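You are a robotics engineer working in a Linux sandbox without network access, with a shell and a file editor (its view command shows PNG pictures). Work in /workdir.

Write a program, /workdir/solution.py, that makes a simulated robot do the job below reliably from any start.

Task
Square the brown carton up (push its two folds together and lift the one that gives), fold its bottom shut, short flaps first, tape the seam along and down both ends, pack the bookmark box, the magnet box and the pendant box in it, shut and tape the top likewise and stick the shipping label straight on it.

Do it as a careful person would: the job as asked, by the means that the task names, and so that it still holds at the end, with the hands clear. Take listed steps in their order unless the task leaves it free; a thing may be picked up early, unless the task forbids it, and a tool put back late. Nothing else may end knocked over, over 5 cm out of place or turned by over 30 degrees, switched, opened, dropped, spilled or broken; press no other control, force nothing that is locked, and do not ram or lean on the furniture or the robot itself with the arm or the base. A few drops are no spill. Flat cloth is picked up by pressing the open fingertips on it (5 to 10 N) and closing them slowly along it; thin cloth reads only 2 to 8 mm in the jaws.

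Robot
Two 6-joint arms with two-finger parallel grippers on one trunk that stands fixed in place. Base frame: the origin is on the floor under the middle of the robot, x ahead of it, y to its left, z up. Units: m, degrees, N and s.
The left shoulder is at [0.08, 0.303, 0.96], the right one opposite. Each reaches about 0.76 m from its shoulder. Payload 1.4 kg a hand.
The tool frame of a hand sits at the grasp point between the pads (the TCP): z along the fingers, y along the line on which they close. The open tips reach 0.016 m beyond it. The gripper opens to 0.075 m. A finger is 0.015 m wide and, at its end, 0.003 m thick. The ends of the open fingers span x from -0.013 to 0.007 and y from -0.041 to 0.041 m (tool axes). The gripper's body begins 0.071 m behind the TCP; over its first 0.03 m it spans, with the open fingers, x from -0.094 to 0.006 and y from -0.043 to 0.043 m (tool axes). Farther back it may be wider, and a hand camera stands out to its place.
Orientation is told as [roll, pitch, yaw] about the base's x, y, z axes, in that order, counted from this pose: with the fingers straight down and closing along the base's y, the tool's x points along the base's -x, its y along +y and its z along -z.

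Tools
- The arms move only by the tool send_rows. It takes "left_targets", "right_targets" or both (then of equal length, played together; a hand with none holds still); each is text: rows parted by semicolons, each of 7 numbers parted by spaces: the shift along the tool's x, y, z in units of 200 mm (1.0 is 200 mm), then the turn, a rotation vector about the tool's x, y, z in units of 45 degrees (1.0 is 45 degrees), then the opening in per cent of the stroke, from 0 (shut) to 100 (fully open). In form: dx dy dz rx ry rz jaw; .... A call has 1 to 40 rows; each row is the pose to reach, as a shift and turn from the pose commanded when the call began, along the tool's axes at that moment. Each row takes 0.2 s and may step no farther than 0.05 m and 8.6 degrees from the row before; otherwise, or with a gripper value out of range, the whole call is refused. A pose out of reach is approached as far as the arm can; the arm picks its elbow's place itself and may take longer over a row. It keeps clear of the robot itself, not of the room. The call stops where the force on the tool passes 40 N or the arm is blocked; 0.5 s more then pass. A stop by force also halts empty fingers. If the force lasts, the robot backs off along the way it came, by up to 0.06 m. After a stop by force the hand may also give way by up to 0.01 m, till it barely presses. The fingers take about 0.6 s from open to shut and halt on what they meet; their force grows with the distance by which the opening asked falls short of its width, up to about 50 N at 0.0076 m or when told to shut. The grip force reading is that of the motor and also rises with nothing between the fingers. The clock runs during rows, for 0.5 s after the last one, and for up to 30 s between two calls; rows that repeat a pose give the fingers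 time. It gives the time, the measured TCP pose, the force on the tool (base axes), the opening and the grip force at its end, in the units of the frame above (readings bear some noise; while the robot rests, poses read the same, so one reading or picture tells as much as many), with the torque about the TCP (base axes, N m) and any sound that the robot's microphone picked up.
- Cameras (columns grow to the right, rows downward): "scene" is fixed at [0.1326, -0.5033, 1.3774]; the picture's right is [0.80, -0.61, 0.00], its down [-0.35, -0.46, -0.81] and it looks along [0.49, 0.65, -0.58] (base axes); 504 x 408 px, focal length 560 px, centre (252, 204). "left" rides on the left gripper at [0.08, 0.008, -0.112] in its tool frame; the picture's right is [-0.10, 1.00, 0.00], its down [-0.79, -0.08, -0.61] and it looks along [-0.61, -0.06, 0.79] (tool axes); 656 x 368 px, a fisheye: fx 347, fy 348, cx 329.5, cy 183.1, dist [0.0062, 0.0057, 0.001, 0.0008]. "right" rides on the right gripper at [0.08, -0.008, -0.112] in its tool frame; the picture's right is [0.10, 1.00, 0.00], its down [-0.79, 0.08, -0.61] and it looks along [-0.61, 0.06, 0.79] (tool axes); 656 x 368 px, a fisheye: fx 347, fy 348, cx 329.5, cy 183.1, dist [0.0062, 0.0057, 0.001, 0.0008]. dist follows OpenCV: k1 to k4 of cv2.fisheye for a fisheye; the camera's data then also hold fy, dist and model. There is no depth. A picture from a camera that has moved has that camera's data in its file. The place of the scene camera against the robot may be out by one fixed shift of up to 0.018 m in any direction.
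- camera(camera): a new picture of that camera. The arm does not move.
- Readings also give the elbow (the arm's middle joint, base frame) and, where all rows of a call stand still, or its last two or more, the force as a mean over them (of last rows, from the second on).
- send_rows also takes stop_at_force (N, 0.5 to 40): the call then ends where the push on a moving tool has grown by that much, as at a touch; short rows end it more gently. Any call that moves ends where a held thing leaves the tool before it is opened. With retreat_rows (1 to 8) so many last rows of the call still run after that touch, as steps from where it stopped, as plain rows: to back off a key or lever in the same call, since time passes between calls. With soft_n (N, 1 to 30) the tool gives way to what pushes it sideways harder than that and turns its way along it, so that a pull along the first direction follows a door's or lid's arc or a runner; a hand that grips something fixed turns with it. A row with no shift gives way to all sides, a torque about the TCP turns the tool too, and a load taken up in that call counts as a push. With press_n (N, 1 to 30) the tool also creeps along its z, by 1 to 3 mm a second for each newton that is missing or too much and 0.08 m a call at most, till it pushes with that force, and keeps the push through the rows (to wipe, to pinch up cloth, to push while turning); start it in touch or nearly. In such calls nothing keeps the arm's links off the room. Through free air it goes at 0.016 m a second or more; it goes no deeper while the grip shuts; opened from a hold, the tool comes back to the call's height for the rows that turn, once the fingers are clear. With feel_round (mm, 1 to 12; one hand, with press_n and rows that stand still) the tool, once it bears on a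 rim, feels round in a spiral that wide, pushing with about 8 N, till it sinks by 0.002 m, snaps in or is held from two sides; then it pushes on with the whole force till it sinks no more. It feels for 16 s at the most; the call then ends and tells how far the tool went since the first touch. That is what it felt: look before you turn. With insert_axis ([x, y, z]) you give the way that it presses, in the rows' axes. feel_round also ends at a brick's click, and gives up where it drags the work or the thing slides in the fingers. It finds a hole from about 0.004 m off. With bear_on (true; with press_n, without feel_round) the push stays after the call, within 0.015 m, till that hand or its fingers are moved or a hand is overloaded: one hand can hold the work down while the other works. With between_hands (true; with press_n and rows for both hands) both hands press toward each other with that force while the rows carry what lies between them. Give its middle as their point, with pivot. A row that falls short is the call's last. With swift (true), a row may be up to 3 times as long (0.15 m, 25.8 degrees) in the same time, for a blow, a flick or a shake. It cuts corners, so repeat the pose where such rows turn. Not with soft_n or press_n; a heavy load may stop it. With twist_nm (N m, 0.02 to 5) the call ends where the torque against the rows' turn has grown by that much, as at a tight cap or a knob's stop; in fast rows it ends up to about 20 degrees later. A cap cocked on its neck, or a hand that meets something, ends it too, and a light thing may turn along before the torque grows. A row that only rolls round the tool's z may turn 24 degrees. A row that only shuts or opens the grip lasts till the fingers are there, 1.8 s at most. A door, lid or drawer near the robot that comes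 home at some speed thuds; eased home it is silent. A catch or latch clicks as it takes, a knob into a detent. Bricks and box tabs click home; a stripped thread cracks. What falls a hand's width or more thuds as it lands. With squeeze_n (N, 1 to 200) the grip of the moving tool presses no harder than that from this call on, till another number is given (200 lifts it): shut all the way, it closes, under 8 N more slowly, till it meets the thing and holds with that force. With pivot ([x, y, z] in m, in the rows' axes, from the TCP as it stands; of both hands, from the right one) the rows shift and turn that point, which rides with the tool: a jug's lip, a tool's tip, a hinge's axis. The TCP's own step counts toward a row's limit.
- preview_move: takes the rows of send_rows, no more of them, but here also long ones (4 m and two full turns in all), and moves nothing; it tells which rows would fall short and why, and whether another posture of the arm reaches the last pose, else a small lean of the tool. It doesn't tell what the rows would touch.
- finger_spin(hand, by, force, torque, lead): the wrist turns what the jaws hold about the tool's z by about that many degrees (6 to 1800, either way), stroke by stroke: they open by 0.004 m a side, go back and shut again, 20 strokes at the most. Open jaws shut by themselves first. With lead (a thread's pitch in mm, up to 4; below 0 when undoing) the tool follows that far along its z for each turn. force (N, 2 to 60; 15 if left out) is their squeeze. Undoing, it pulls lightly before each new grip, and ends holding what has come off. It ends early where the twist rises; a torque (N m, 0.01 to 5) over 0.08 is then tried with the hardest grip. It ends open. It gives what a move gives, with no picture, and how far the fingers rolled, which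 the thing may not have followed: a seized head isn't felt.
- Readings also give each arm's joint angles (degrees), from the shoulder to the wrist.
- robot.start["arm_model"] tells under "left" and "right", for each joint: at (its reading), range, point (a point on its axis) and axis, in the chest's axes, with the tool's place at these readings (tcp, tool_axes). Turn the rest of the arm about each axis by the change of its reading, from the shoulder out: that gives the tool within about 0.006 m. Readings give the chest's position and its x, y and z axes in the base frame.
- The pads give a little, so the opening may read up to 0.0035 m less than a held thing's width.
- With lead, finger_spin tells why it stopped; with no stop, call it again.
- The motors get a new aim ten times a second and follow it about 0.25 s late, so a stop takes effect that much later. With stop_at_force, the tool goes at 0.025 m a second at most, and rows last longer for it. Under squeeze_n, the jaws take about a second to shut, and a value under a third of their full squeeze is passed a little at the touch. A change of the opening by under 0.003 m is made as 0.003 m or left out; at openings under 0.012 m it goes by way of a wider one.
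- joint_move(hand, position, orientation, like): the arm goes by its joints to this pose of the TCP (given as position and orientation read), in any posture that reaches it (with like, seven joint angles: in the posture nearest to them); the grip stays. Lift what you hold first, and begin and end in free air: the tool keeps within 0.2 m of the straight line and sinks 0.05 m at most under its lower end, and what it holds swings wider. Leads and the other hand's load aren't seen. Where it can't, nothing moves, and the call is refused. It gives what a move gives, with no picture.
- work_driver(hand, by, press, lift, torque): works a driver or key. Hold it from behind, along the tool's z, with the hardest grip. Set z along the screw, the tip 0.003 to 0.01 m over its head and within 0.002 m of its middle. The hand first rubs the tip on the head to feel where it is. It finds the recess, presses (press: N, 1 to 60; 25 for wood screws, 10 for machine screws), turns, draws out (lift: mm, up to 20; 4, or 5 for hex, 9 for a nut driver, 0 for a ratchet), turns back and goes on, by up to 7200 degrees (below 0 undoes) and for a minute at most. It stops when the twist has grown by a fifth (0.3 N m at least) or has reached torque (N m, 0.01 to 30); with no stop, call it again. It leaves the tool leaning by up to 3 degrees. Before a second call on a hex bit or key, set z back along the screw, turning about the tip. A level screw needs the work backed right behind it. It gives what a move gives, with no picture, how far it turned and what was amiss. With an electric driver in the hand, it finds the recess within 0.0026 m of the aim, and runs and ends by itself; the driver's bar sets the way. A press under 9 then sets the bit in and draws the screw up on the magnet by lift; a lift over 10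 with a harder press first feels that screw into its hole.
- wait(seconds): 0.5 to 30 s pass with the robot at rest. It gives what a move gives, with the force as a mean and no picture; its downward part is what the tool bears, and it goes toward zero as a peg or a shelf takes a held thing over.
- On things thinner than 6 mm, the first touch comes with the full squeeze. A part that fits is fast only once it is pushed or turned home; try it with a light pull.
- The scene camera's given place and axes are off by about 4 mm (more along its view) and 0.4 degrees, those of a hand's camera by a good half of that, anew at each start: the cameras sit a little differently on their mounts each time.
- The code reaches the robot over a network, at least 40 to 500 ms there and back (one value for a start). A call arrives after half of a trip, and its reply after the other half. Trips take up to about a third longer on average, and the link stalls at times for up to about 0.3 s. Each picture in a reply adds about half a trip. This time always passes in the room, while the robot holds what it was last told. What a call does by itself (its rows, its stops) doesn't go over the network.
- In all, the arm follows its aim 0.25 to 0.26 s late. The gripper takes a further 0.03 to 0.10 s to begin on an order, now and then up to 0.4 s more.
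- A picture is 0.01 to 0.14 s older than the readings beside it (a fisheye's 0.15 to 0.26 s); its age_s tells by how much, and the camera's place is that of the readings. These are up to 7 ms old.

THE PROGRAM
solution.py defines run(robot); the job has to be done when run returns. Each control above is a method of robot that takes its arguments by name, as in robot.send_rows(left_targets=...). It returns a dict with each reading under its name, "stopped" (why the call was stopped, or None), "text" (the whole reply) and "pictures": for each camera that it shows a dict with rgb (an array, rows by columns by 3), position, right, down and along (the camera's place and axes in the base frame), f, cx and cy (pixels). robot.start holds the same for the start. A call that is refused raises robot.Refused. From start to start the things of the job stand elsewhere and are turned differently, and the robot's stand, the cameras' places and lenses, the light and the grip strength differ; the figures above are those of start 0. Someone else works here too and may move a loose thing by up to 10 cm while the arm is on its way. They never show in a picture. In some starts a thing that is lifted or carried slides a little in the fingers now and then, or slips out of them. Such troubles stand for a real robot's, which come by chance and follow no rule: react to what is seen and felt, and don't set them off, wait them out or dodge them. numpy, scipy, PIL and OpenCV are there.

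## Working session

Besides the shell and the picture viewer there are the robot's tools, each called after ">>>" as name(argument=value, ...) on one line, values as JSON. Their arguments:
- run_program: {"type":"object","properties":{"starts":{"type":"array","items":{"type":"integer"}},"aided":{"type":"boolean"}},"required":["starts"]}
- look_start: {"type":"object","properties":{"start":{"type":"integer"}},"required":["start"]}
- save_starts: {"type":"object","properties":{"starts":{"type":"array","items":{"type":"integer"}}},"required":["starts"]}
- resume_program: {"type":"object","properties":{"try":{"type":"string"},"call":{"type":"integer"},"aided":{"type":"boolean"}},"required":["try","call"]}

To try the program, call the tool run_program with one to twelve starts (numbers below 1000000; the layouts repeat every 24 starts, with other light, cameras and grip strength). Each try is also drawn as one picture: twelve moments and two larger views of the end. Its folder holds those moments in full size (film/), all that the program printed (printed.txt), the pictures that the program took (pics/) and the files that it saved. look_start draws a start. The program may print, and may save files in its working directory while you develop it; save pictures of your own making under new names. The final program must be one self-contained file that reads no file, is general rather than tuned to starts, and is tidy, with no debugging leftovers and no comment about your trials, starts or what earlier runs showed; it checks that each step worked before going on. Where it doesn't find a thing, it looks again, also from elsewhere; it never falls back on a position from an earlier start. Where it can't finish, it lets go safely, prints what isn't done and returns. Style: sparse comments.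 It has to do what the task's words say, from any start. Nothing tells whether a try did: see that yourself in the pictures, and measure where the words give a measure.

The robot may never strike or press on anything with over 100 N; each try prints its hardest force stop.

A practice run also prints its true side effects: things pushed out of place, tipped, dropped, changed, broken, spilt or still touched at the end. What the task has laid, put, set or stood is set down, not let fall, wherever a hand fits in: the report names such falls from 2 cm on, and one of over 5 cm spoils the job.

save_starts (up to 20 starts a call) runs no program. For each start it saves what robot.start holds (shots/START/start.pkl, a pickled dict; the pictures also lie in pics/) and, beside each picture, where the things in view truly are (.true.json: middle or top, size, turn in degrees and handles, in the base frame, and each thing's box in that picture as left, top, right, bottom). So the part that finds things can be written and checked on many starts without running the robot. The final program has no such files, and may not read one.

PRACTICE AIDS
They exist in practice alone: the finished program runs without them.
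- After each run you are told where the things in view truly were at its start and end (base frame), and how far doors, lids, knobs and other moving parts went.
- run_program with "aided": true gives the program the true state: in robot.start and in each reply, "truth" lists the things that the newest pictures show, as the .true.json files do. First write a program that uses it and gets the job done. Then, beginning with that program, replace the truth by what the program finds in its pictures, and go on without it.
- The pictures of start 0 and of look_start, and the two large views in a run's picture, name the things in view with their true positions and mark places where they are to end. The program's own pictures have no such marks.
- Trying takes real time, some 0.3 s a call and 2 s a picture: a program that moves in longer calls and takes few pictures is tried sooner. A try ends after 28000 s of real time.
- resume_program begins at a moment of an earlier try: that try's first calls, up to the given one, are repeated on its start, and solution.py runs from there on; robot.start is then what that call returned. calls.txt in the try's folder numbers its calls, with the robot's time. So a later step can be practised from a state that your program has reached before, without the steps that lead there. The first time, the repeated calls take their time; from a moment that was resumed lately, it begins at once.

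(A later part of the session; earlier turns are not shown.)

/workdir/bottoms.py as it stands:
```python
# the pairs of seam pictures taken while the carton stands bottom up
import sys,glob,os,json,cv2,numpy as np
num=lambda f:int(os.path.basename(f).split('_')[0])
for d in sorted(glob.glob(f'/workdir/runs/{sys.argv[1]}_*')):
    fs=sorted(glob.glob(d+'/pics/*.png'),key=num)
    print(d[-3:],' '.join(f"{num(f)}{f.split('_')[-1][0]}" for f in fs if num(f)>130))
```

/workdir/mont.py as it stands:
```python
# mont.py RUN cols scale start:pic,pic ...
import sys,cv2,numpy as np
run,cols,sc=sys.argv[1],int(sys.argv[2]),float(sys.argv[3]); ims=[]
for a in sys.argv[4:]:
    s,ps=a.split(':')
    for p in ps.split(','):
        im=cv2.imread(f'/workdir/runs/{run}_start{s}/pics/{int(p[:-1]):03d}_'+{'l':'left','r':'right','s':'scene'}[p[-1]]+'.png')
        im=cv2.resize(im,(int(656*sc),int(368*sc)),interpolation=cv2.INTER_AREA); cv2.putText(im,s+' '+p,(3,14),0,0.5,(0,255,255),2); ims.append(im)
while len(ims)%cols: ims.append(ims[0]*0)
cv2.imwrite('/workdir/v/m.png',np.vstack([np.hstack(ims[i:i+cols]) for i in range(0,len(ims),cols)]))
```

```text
truly, at the end (base frame, m): brown carton middle [0.489, -0.14, 0.792], turned -93.0 degrees; shipping label middle [0.384, -0.144, 0.845], turned 177.0 degrees; brown carton right top flap middle [0.407, -0.212, 0.839], turned to 90.0 degrees (shut 90.0, open 0.0); brown carton back top flap middle [0.374, -0.14, 0.843], turned to 90.3 degrees (shut 90.0, open 0.0); brown carton right wall middle [0.406, -0.251, 0.792], turned to 87.4 degrees (shut 90.0, open 0.0); brown carton front top flap middle [0.451, -0.138, 0.843], turned to 90.2 degrees (shut 90.0, open 0.0); brown carton back wall middle [0.336, -0.138, 0.792], turned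 to 92.6 degrees (shut 90.0, open 0.0); brown carton left top flap middle [0.418, -0.065, 0.838], turned to 92.3 degrees (shut 90.0, open 0.0); label feeder middle [0.564, 0.217, 0.777], turned -113.0 degrees; red tape gun middle [0.507, -0.423, 0.769], turned -7.0 degrees; brown carton left wall middle [0.419, -0.027, 0.792], turned to 87.4 degrees (shut 90.0, open 0.0)
truly, parts that move: brown carton left bottom flap turns from 90 (shut) to 0 (open) degrees: 0 at the start, 0 to 152.8 on the way, 89.7 at the end; brown carton front bottom flap turns from 90 (shut) to 0 (open) degrees: 0 at the start, 0 to 90.4 on the way, 90 at the end; brown carton left wall turns from 90 (shut) to 0 (open) degrees: 2 at the start, 2 to 135 on the way, 87.4 at the end; brown carton left top flap turns from 90 (shut) to 0 (open) degrees: 0 at the start, 0 to 151.9 on the way, 92.3 at the end; brown carton right bottom flap turns from 90 (shut) to 0 (open) degrees: -0 at the start, -0 to 151.2 on the way, 89.7 at the end; brown carton back bottom flap turns from 90 (shut) to 0 (open) degrees: 0 at the start, 0 to 90.4 on the way, 90 at the end; brown carton back wall turns from 90 (shut) to 0 (open) degrees: 178 at the start, 45 to 178 on the way, 92.6 at the end; brown carton back top flap turns from 90 (shut) to 0 (open) degrees: 0 at the start, -0.3 to 90.3 on the way, 90.3 at the end

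start 155: the program ran to its end; ended at 1257 s after 561 calls; force stops 0; side effects: none; picture: runs/129_start155/film.png
truly, at the start (base frame, m): brown carton middle [0.435, -0.055, 0.742], turned -90.0 degrees; bookmark box middle [0.45, 0.175, 0.751], turned -93.0 degrees; brown carton inside top [0.39, -0.055, 0.818], turned -90.0 degrees; magnet box middle [0.344, 0.24, 0.755], turned 9.0 degrees; pendant box middle [0.613, -0.103, 0.757], turned 92.0 degrees; shipping label middle [0.585, 0.16, 0.815], turned -90.0 degrees; brown carton back bottom flap middle [0.346, -0.205, 0.751], turned to 0.0 degrees (shut 90.0, open 0.0); brown carton front bottom flap middle [0.346, -0.055, 0.742], turned to 0.0 degrees (shut 90.0, open 0.0); brown carton left bottom flap middle [0.35, -0.02, 0.748], turned to 0.0 degrees (shut 90.0, open 0.0); brown carton right bottom flap middle [0.35, -0.24, 0.744], turned to -0.0 degrees (shut 90.0, open 0.0); brown carton back wall middle [0.435, -0.205, 0.751], turned to 178.0 degrees (shut 90.0, open 0.0); brown carton left wall middle [0.435, -0.02, 0.748], turned to 2.0 degrees (shut 90.0, open 0.0); brown carton right wall middle [0.435, -0.24, 0.744], turned to 2.0 degrees (shut 90.0, open 0.0); brown carton back top flap middle [0.524, -0.205, 0.751], turned to 0.0 degrees (shut 90.0, open 0.0); brown carton front top flap middle [0.524, -0.055, 0.742], turned to 0.0 degrees (shut 90.0, open 0.0); brown carton left top flap middle [0.52, -0.02, 0.748], turned to 0.0 degrees (shut 90.0, open 0.0)
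truly, at the end (base frame, m): brown carton middle [0.518, -0.124, 0.792], turned -90.0 degrees; shipping label middle [0.414, -0.132, 0.845], turned -180.0 degrees; brown carton right top flap middle [0.44, -0.201, 0.839], turned to 90.0 degrees (shut 90.0, open 0.0); brown carton back top flap middle [0.402, -0.13, 0.843], turned to 90.3 degrees (shut 90.0, open 0.0); brown carton right wall middle [0.441, -0.239, 0.792], turned to 87.8 degrees (shut 90.0, open 0.0); brown carton front top flap middle [0.48, -0.124, 0.843], turned to 89.9 degrees (shut 90.0, open 0.0); brown carton back wall middle [0.364, -0.13, 0.792], turned to 92.2 degrees (shut 90.0, open 0.0); brown carton left top flap middle [0.443, -0.053, 0.835], turned to 96.4 degrees (shut 90.0, open 0.0); red tape gun middle [0.481, -0.464, 0.769], turned 2.0 degrees; brown carton left wall middle [0.441, -0.015, 0.792], turned to 87.8 degrees (shut 90.0, open 0.0); label feeder middle [0.611, 0.16, 0.777], turned -90.0 degrees
truly, parts that move: brown carton back bottom flap turns from 90 (shut) to 0 (open) degrees: 0 at the start, 0 to 90.4 on the way, 90 at the end; brown carton front bottom flap turns from 90 (shut) to 0 (open) degrees: 0 at the start, 0 to 90.5 on the way, 90 at the end; brown carton left bottom flap turns from 90 (shut) to 0 (open) degrees: 0 at the start, 0 to 159.7 on the way, 89.7 at the end; brown carton right bottom flap turns from 90 (shut) to 0 (open) degrees: -0 at the start, -0 to 146.3 on the way, 89.7 at the end; brown carton back wall turns from 90 (shut) to 0 (open) degrees: 178 at the start, 45 to 178 on the way, 92.2 at the end; brown carton left wall turns from 90 (shut) to 0 (open) degrees: 2 at the start, 2 to 135 on the way, 87.8 at the end; brown carton right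 wall turns from 90 (shut) to 0 (open) degrees: 2 at the start, 2 to 135 on the way, 87.8 at the end; brown carton back top flap turns from 90 (shut) to 0 (open) degrees: 0 at the start, 0 to 90.3 on the way, 90.3 at the end

start 156: the program ran to its end; ended at 1054 s after 489 calls; force stops 0; side effects: none; picture: runs/129_start156/film.png
truly, at the start (base frame, m): brown carton middle [0.435, -0.005, 0.742], turned -90.0 degrees; bookmark box middle [0.373, 0.164, 0.751], turned -6.0 degrees; brown carton inside top [0.39, -0.005, 0.818], turned -90.0 degrees; magnet box middle [0.326, 0.285, 0.755], turned 40.0 degrees; pendant box middle [0.451, 0.324, 0.757], turned -140.0 degrees; shipping label middle [0.585, 0.21, 0.815], turned -90.0 degrees; brown carton back bottom flap middle [0.346, -0.155, 0.751], turned to 0.0 degrees (shut 90.0, open 0.0); brown carton front bottom flap middle [0.346, -0.005, 0.742], turned to 0.0 degrees (shut 90.0, open 0.0); brown carton left bottom flap middle [0.35, 0.03, 0.748], turned to 0.0 degrees (shut 90.0, open 0.0); brown carton back wall middle [0.435, -0.155, 0.751], turned to 178.0 degrees (shut 90.0, open 0.0); brown carton left wall middle [0.435, 0.03, 0.748], turned to 2.0 degrees (shut 90.0, open 0.0); brown carton back top flap middle [0.524, -0.155, 0.751], turned to 0.0 degrees (shut 90.0, open 0.0); brown carton front top flap middle [0.524, -0.005, 0.742], turned to 0.0 degrees (shut 90.0, open 0.0); brown carton left top flap middle [0.52, 0.03, 0.748], turned to 0.0 degrees (shut 90.0, open 0.0); label feeder middle [0.611, 0.21, 0.777], turned -90.0 degrees; red tape gun middle [0.484, -0.416, 0.769], turned 2.0 degrees
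truly, at the end (base frame, m): brown carton middle [0.507, -0.122, 0.792], turned -92.0 degrees; shipping label middle [0.402, -0.129, 0.845], turned 180.0 degrees; brown carton right top flap middle [0.426, -0.197, 0.839], turned to 90.0 degrees (shut 90.0, open 0.0); brown carton back top flap middle [0.391, -0.126, 0.843], turned to 90.3 degrees (shut 90.0, open 0.0); brown carton right wall middle [0.427, -0.235, 0.792], turned to 87.5 degrees (shut 90.0, open 0.0); brown carton front top flap middle [0.468, -0.121, 0.843], turned to 90.2 degrees (shut 90.0, open 0.0); brown carton back wall middle [0.353, -0.125, 0.792], turned to 92.5 degrees (shut 90.0, open 0.0); brown carton left top flap middle [0.433, -0.05, 0.837], turned to 92.9 degrees (shut 90.0, open 0.0); red tape gun middle [0.483, -0.417, 0.769], turned 2.0 degrees; brown carton left wall middle [0.433, -0.012, 0.792], turned to 87.5 degrees (shut 90.0, open 0.0); label feeder middle [0.611, 0.21, 0.777], turned -90.0 degrees
truly, parts that move: brown carton back bottom flap turns from 90 (shut) to 0 (open) degrees: 0 at the start, 0 to 90.3 on the way, 90 at the end; brown carton front bottom flap turns from 90 (shut) to 0 (open) degrees: 0 at the start, 0 to 90.4 on the way, 90 at the end; brown carton left bottom flap turns from 90 (shut) to 0 (open) degrees: 0 at the start, 0 to 154.9 on the way, 89.7 at the end; brown carton back wall turns from 90 (shut) to 0 (open) degrees: 178 at the start, 45 to 178 on the way, 92.5 at the end; brown carton left wall turns from 90 (shut) to 0 (open) degrees: 2 at the start, 2 to 135 on the way, 87.5 at the end; brown carton back top flap turns from 90 (shut) to 0 (open) degrees: 0 at the start, -0.6 to 90.3 on the way, 90.3 at the end; brown carton front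 top flap turns from 90 (shut) to 0 (open) degrees: 0 at the start, 0 to 90.3 on the way, 90.2 at the end; brown carton left top flap turns from 90 (shut) to 0 (open) degrees: 0 at the start, 0 to 152.9 on the way, 92.9 at the end
```

```bash
cd /workdir; cat runs/129_*/printed.txt | head; python3 ends.py 129 145 146 147 148 149 150 && cp v/m.png v/m2.png && python3 ends.py 129 151 152 153 154 155 156 && cp v/m.png v/m3.png; python3 bottoms.py 129; cmp solution.py real_128.py && cmp solution.py runs/129_start156/solution.py && echo same
```

```text
145 166r 169l 181r 184l 187l 190r 223l 226r 229l 232r 243l 246r 249r 257l 291l 294r 305r 308l 311l 314r 325r 328l 336l 339r 343r 347l 360r 368r 374r 377r 381l 384l 397r 404r 411r 414r 417r 424r 431r 434l 437r 468l 472r 475r 482l 514l 517r 520r 531r 535l 538l 541l 547l 559r
146 151r 155l 166r 169l 173l 176r 206l 210r 213l 216r 248l 251r 254l 257r 268l 271r 295l 298r 302r 309l 347l 350r 361r 364l 367l 370r 381r 384l 391l 394r 399r 403l 414l 427r 430r 437r 444r 447r 451l 464r 471r 477r 480r 485l 488l 500r 503r 506r 514r 520r 523l 526r 558l 561r 564r 571l 604l 607r 610r 621r 626l 629l 632l 637l 650r
147 172r 175l 187r 190l 193l 196r 230l 233r 236r 244l 278l 281r 284r 295r 298l 301l 304r 315r 318l 326l 329r 333r 336r 349r 357r 363r 367r 371l 383r 391r 397r 400r 404r 411r 417r 421l 424r 455l 459r 462r 469l 501l 504r 507r 518r 522l 525r 535l 538r 542l 545l 548l 551l 557l 569r
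148 172r 175l 187r 190l 193l 196r 230l 233l 236r 240r 247l 281l 284r 295r 298l 301l 305r 315r 319l 326l 329r 333r 338l 341l 352l 364l 367l 380r 387r 394r 397r 401l 404l 415r 418r 422l 426r 430l 433l 446r 453r 460r 463r 466r 473r 480r 483l 486r 517l 520r 524r 531l 562l 565r 569r 580r 584l 587l 590l 595l 608r
149 131s 174r 177l 189r 192l 195l 198r 232l 235r 238r 246l 249l 282l 286r 296r 300l 303l 306r 317r 320l 327l 330r 335r 339l 352r 359r 366r 369r 373l 386r 393r 399r 403r 407l 410l 423r 430r 436r 439l 442r 474l 477r 480r 488l 519l 522r 526r 537r 541l 544l 547l 552l 565r
150 171r 174l 186r 189l 192l 195r 229l 232r 235r 243l 284l 287r 298l 301r 312r 315l 318l 321r 332r 335l 343l 346r 350r 354l 367r 374r 381r 384r 388l 401r 408r 415r 418r 421r 428r 435r 438l 441r 473l 476r 479r 486l 492r 495r 502r 505r 511r 514r 525r 529r 536l 567l 571r 574r 585r 589l 592l 595l 600l 613r
151 169r 172l 184r 187l 190l 193r 227l 230r 233l 236r 256l 259r 262l 265r 268l 271r 282l 285r 302l 305r 308r 315l 348l 351r 362r 365l 369l 372r 382r 386l 393l 396r 400r 404l 417r 428r 431r 435l 439r 443l 456r 463r 470r 473r 476r 483r 490r 493r 497l 500l 513r 520r 526r 529l 532r 564l 567r 570r 577l 609l 612r 615r 625r 628r 640r 644l 647l 650l 655l 668r
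152 170r 173l 185r 188l 191l 194r 228l 231l 234r 237r 245l 279l 282r 293r 296l 299l 302r 313r 316l 323l 326r 331r 334r 346r 353r 360r 363r 367l 380r 387r 394r 397r 400r 407r 414r 417l 420r 451l 455r 458r 465l 499l 502r 505r 516r 520l 523r 533l 536r 540l 543l 546l 553l 565r
153 131s 167r 170l 174l 177r 180s 223r 226l 237r 240l 244l 247r 278l 282r 297l 300r 303l 306r 309l 312r 323l 326r 342l 345r 349r 356l 389l 392r 395r 406r 409l 412l 415r 425r 429l 436l 439r 443r 446r 459r 468r 474r 477r 481l 484l 497r 500r 507r 514r 517r 521l 534r 541r 547r 550l 553r 585l 588r 591r 598l 630l 633r 636r 647r 651l 654l 657l 663l 675r
154 169r 172l 184r 187l 190l 193r 228l 231l 234r 238r 245l 282l 285r 289r 299r 303l 306l 309r 320r 323l 330l 333r 338r 342l 354l 366r 374r 380r 383r 388l 391l 403r 406r 416r 420l 433r 436r 443r 450r 453r 456r 463r 469r 473l 476r 507l 510r 514r 521l 552l 556r 559r 570r 574l 577l 580l 585l 598r
155 132s 171r 174l 186r 189l 192l 195r 229l 232l 235r 239r 246l 280l 283r 294r 297l 300l 303r 314r 317l 325l 328r 332r 335r 343r 349r 353r 357l 369r 377r 383r 386r 390r 393r 396r 409r 416r 422r 426l 429r 461l 464r 467r 474l 494l 498r 501l 504r 514l 518r 521r 524r 527r 530r 533r 540l 572l 575r 578r 589r 594l 597l 600l 605l 617r
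156 162r 165l 177r 180l 183l 187r 221l 224l 227r 231r 238l 272l 275r 278r 289r 292l 295l 299r 309r 313l 320l 323r 327r 331r 338r 345r 348r 352l 365r 372r 378r 382r 386l 398r 406r 412r 415l 418r 449l 452r 456r 463l 495l 498r 501r 512r 516l 519l 522l 528l 540r
same
```

View /workdir/v/m2.png

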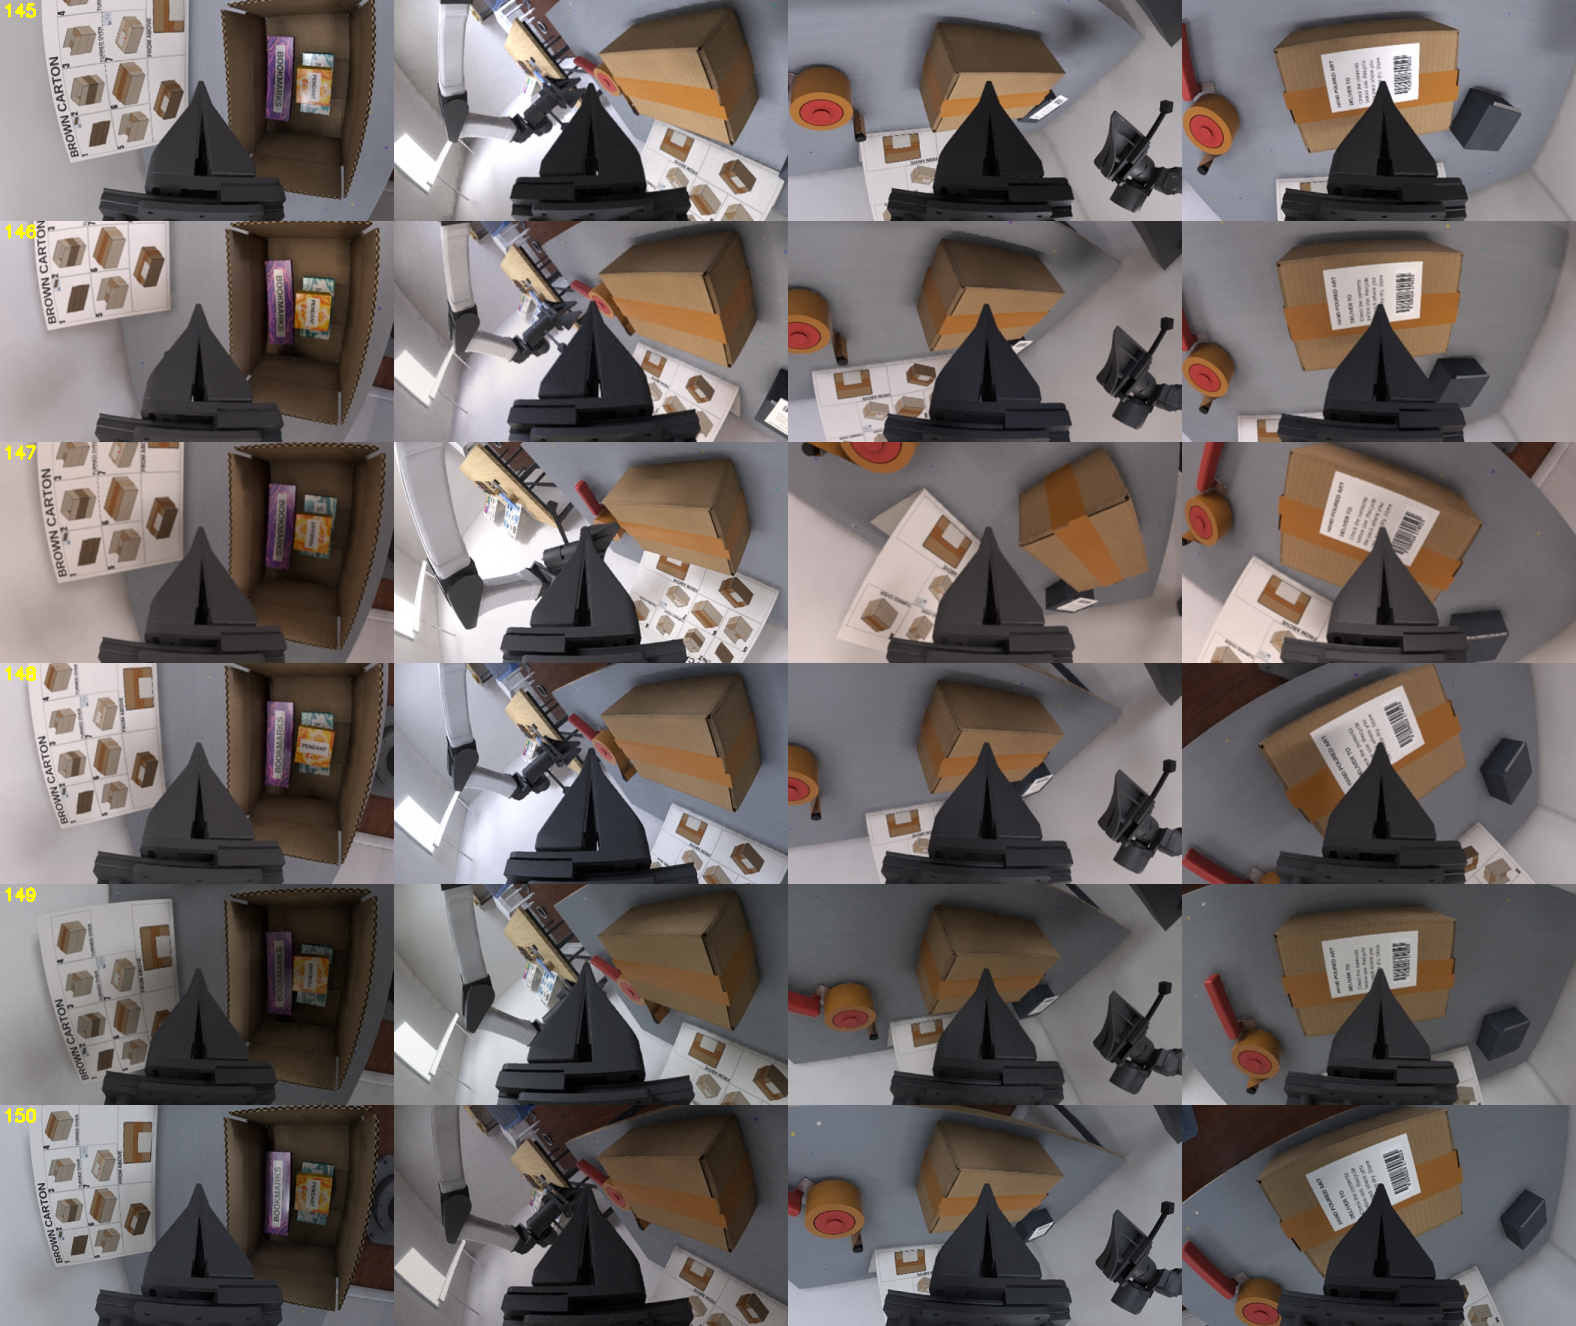

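View /workdir/v/m3.png

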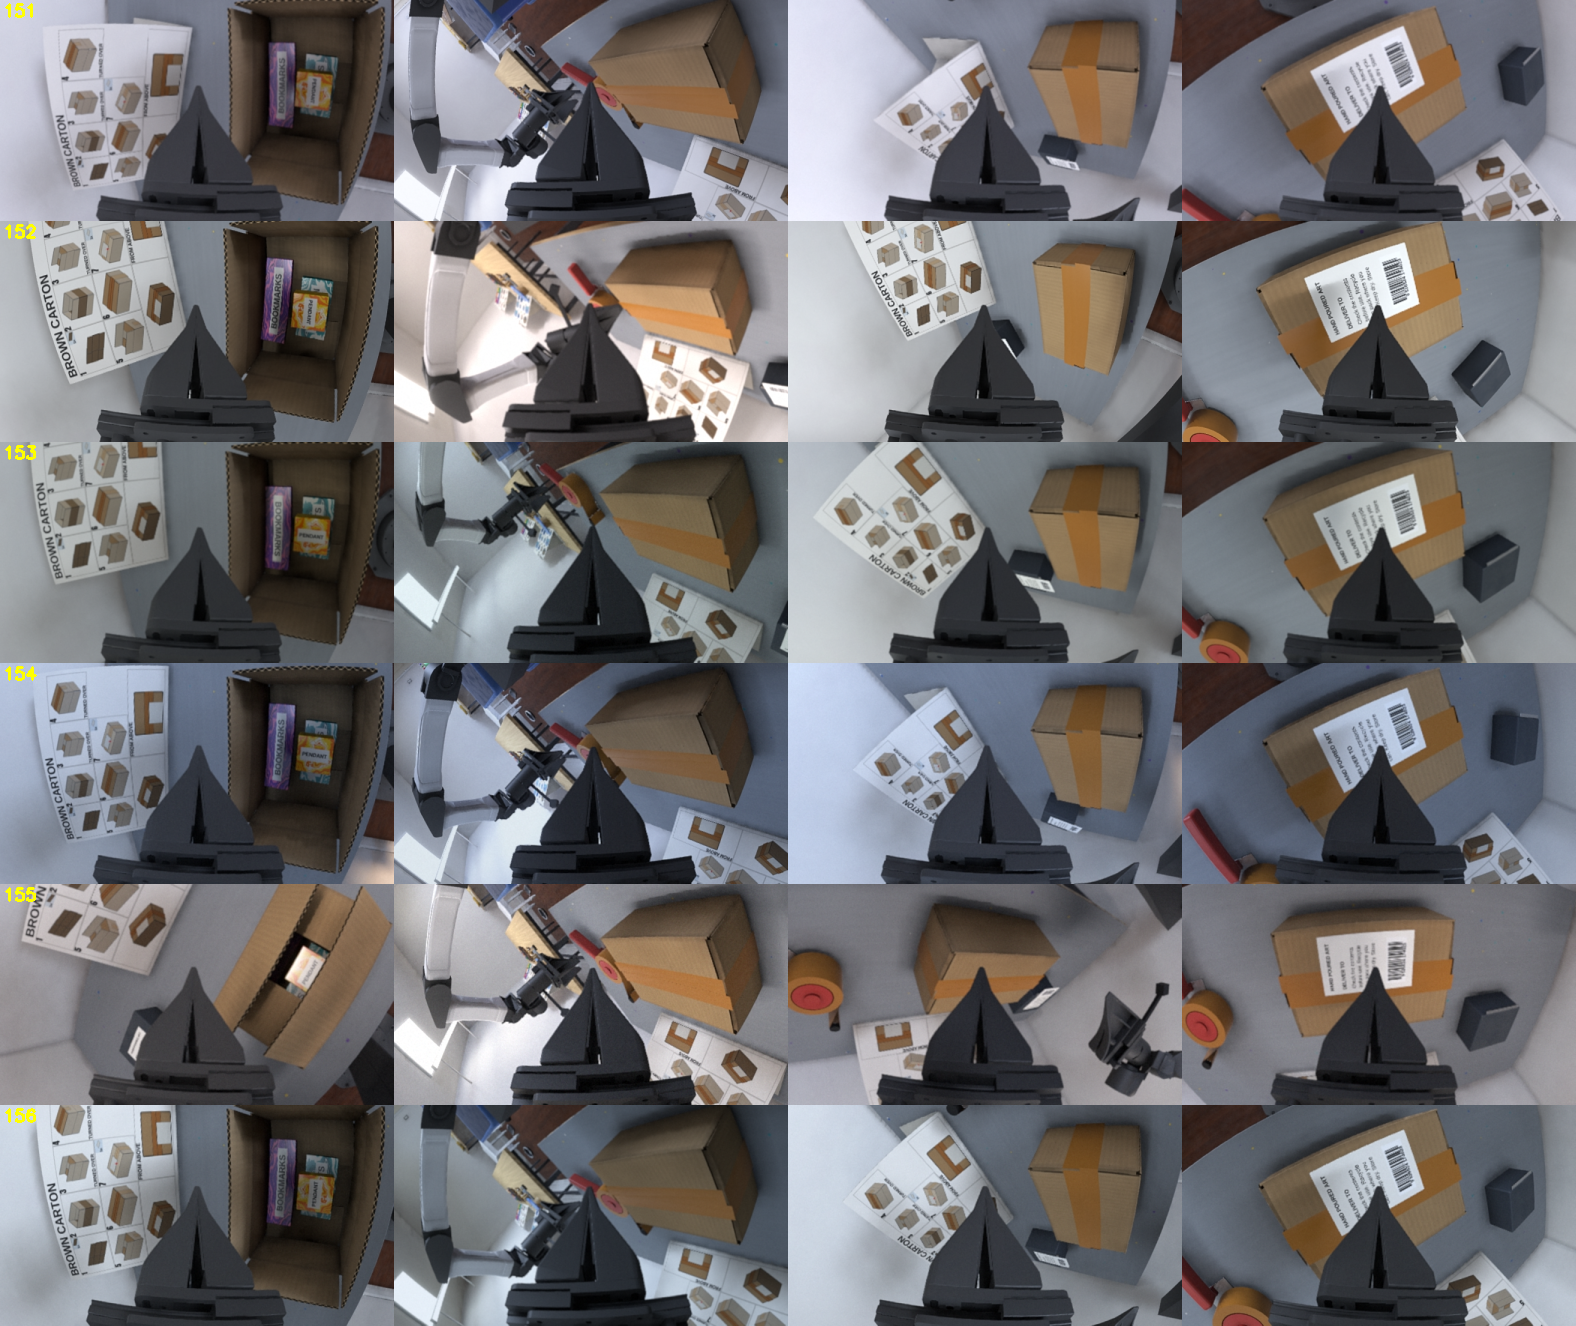

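```bash
cd /workdir && python3 mont.py 129 4 0.55 145:291l,294r 146:347l,350r 147:278l,281r 148:281l,284r 149:282l,286r 150:284l,287r 151:348l,351r 152:279l,282r 153:389l,392r 154:282l,285r 155:280l,283r 156:272l,275r && cp v/m.png v/m2.png && python3 mont.py 129 5 0.46 145:223l,232r 146:248l,257r 151:227l,236r,256l,259r,428r,431r 153:297l,300r 150:486l,492r,495r,502r,505r,511r 155:422r,494l,498r 148:364l,415r 146:427r 153:497r 154:403r,433r 152:334r && cp v/m.png v/m3.png
```

```text
(no output)
```

View /workdir/v/m2.png

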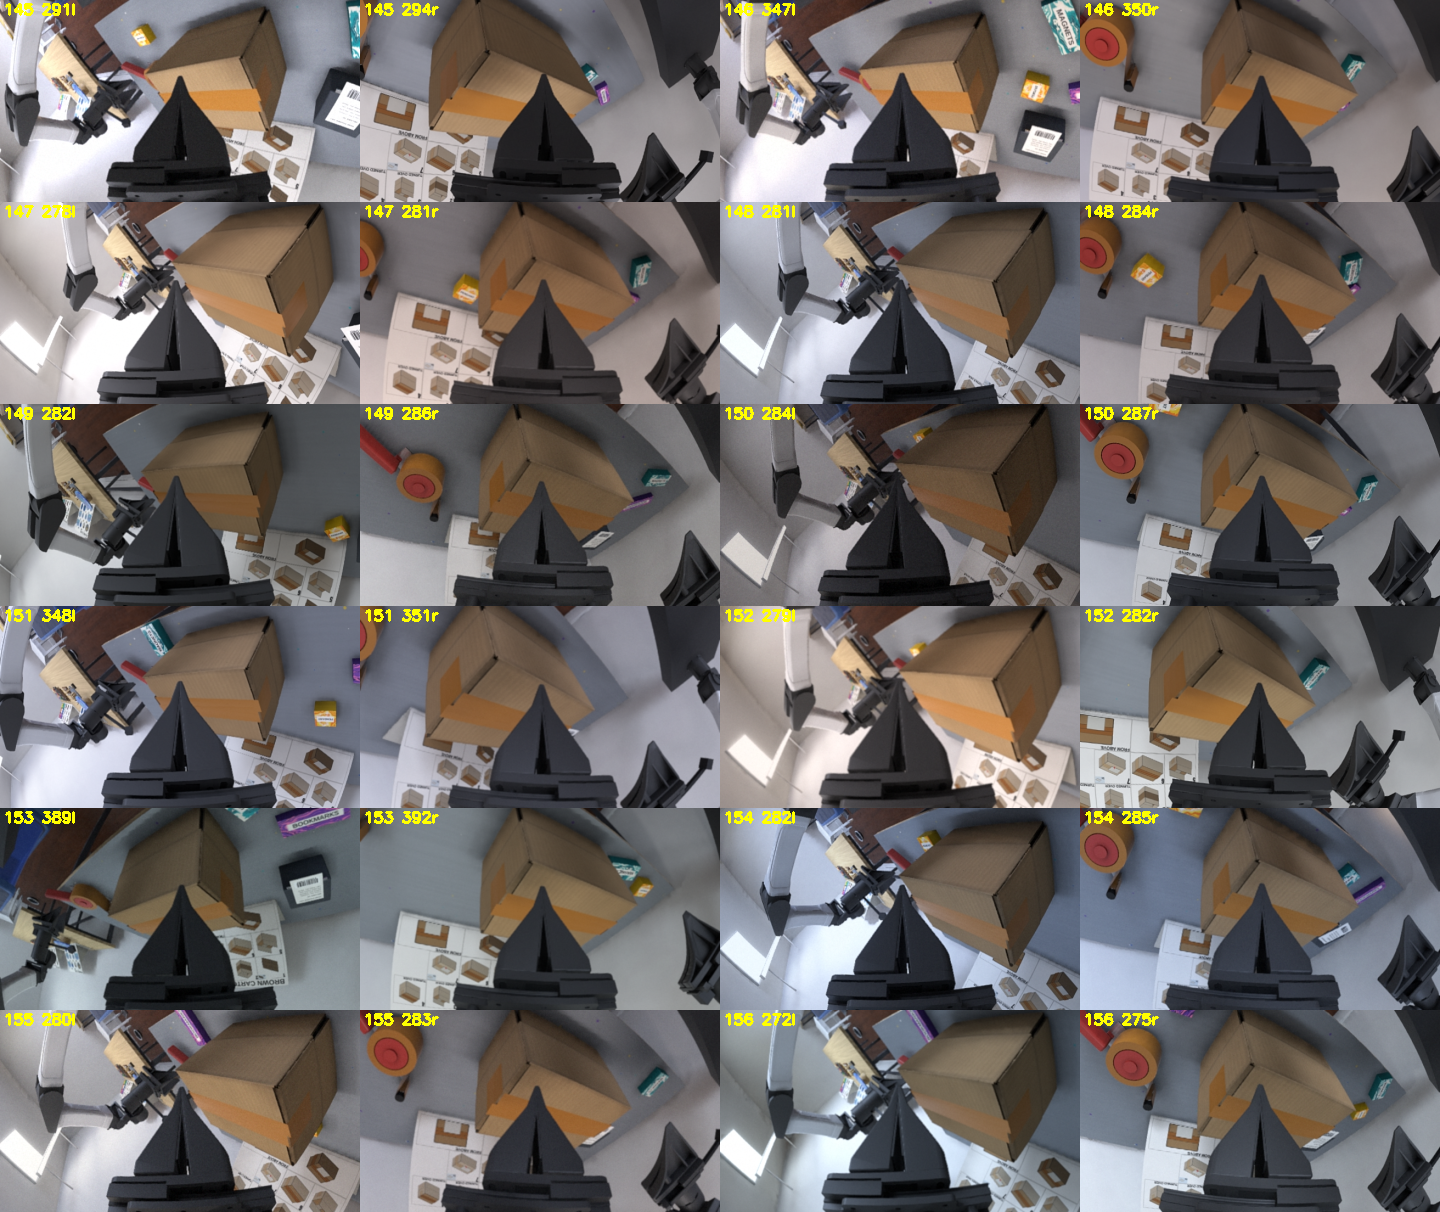

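View /workdir/v/m3.png

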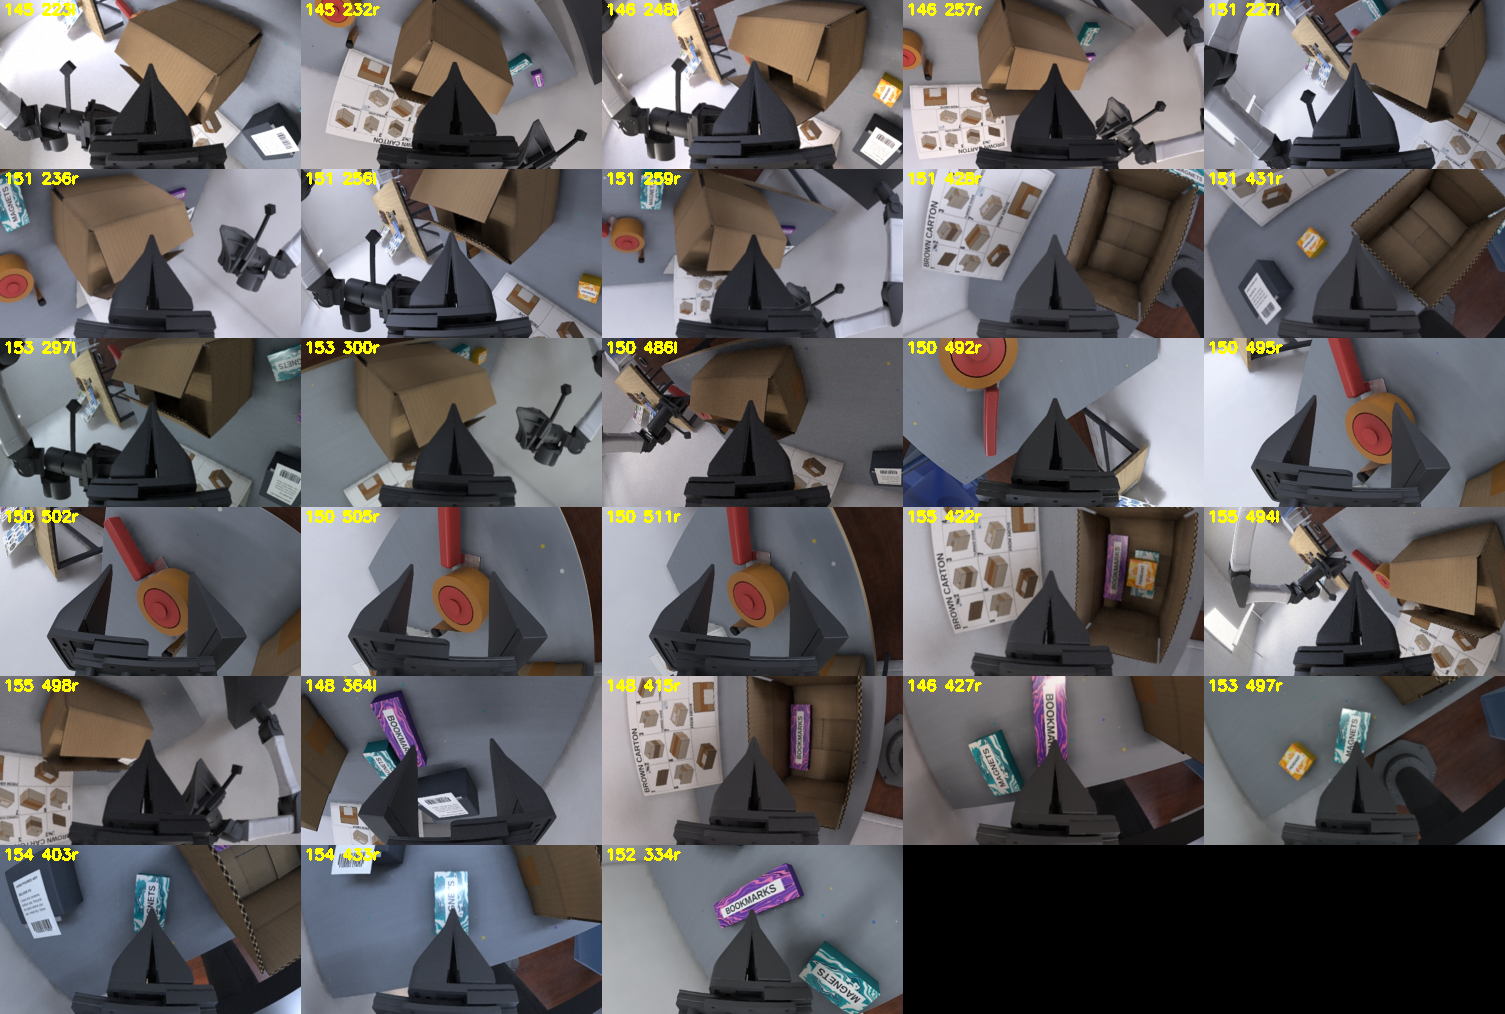

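```bash
cd /workdir && cmp solution.py runs/129_start156/solution.py && cmp solution.py runs/128_start133/solution.py && echo "same file as in all 24 tries"; grep -nE "^(import|from) " solution.py; grep -niE "debug|trial|start [0-9]|layout|earlier run|truth|imread|imwrite|np\.load|\.pkl" solution.py; head -12 solution.py; tail -22 solution.py
```

```text
same file as in all 24 tries
2:import itertools
3:import math
4:import re
6:import cv2
7:import numpy as np
8:from scipy.optimize import least_squares
9:from scipy.spatial.transform import Rotation
632:            value, trial = highest((score(x + s * d), x + s * d) for s in (-size, size) for d in moves)
635:            best, x = value, trial
"""Square up, shut, tape, pack and label a carton with two arms."""
import itertools
import math
import re

import cv2
import numpy as np
from scipy.optimize import least_squares
from scipy.spatial.transform import Rotation

TABLE = 0.74
EX, EY, EZ = np.eye(3)
        for name in BOXES:
            yield f"packing the {name} box", lambda name=name: self.pack(name)
        yield "shutting its top", lambda: (self.settle(), self.shut(SHUT))
        yield "taping its top", lambda: self.seal(SHUT)
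        yield "putting the tape gun back", lambda: self.turn_gun(self.gun_home)
        yield "sticking the label on", self.stick_label
        yield "taking the hands away", lambda: self.rest("right", "left")


def run(robot):
    job = Job(robot)
    steps = list(job.steps())
    try:
        while steps:
            job.attempt(steps[0][1])
            steps.pop(0)
    except Exception as reason:
        print(f"Stopped: {reason}. Not done: {', '.join(name for name, _ in steps)}.")
        try:
            job.let_go()
        except Exception as reason:
            print(f"The hands are not clear: {reason}.")
```

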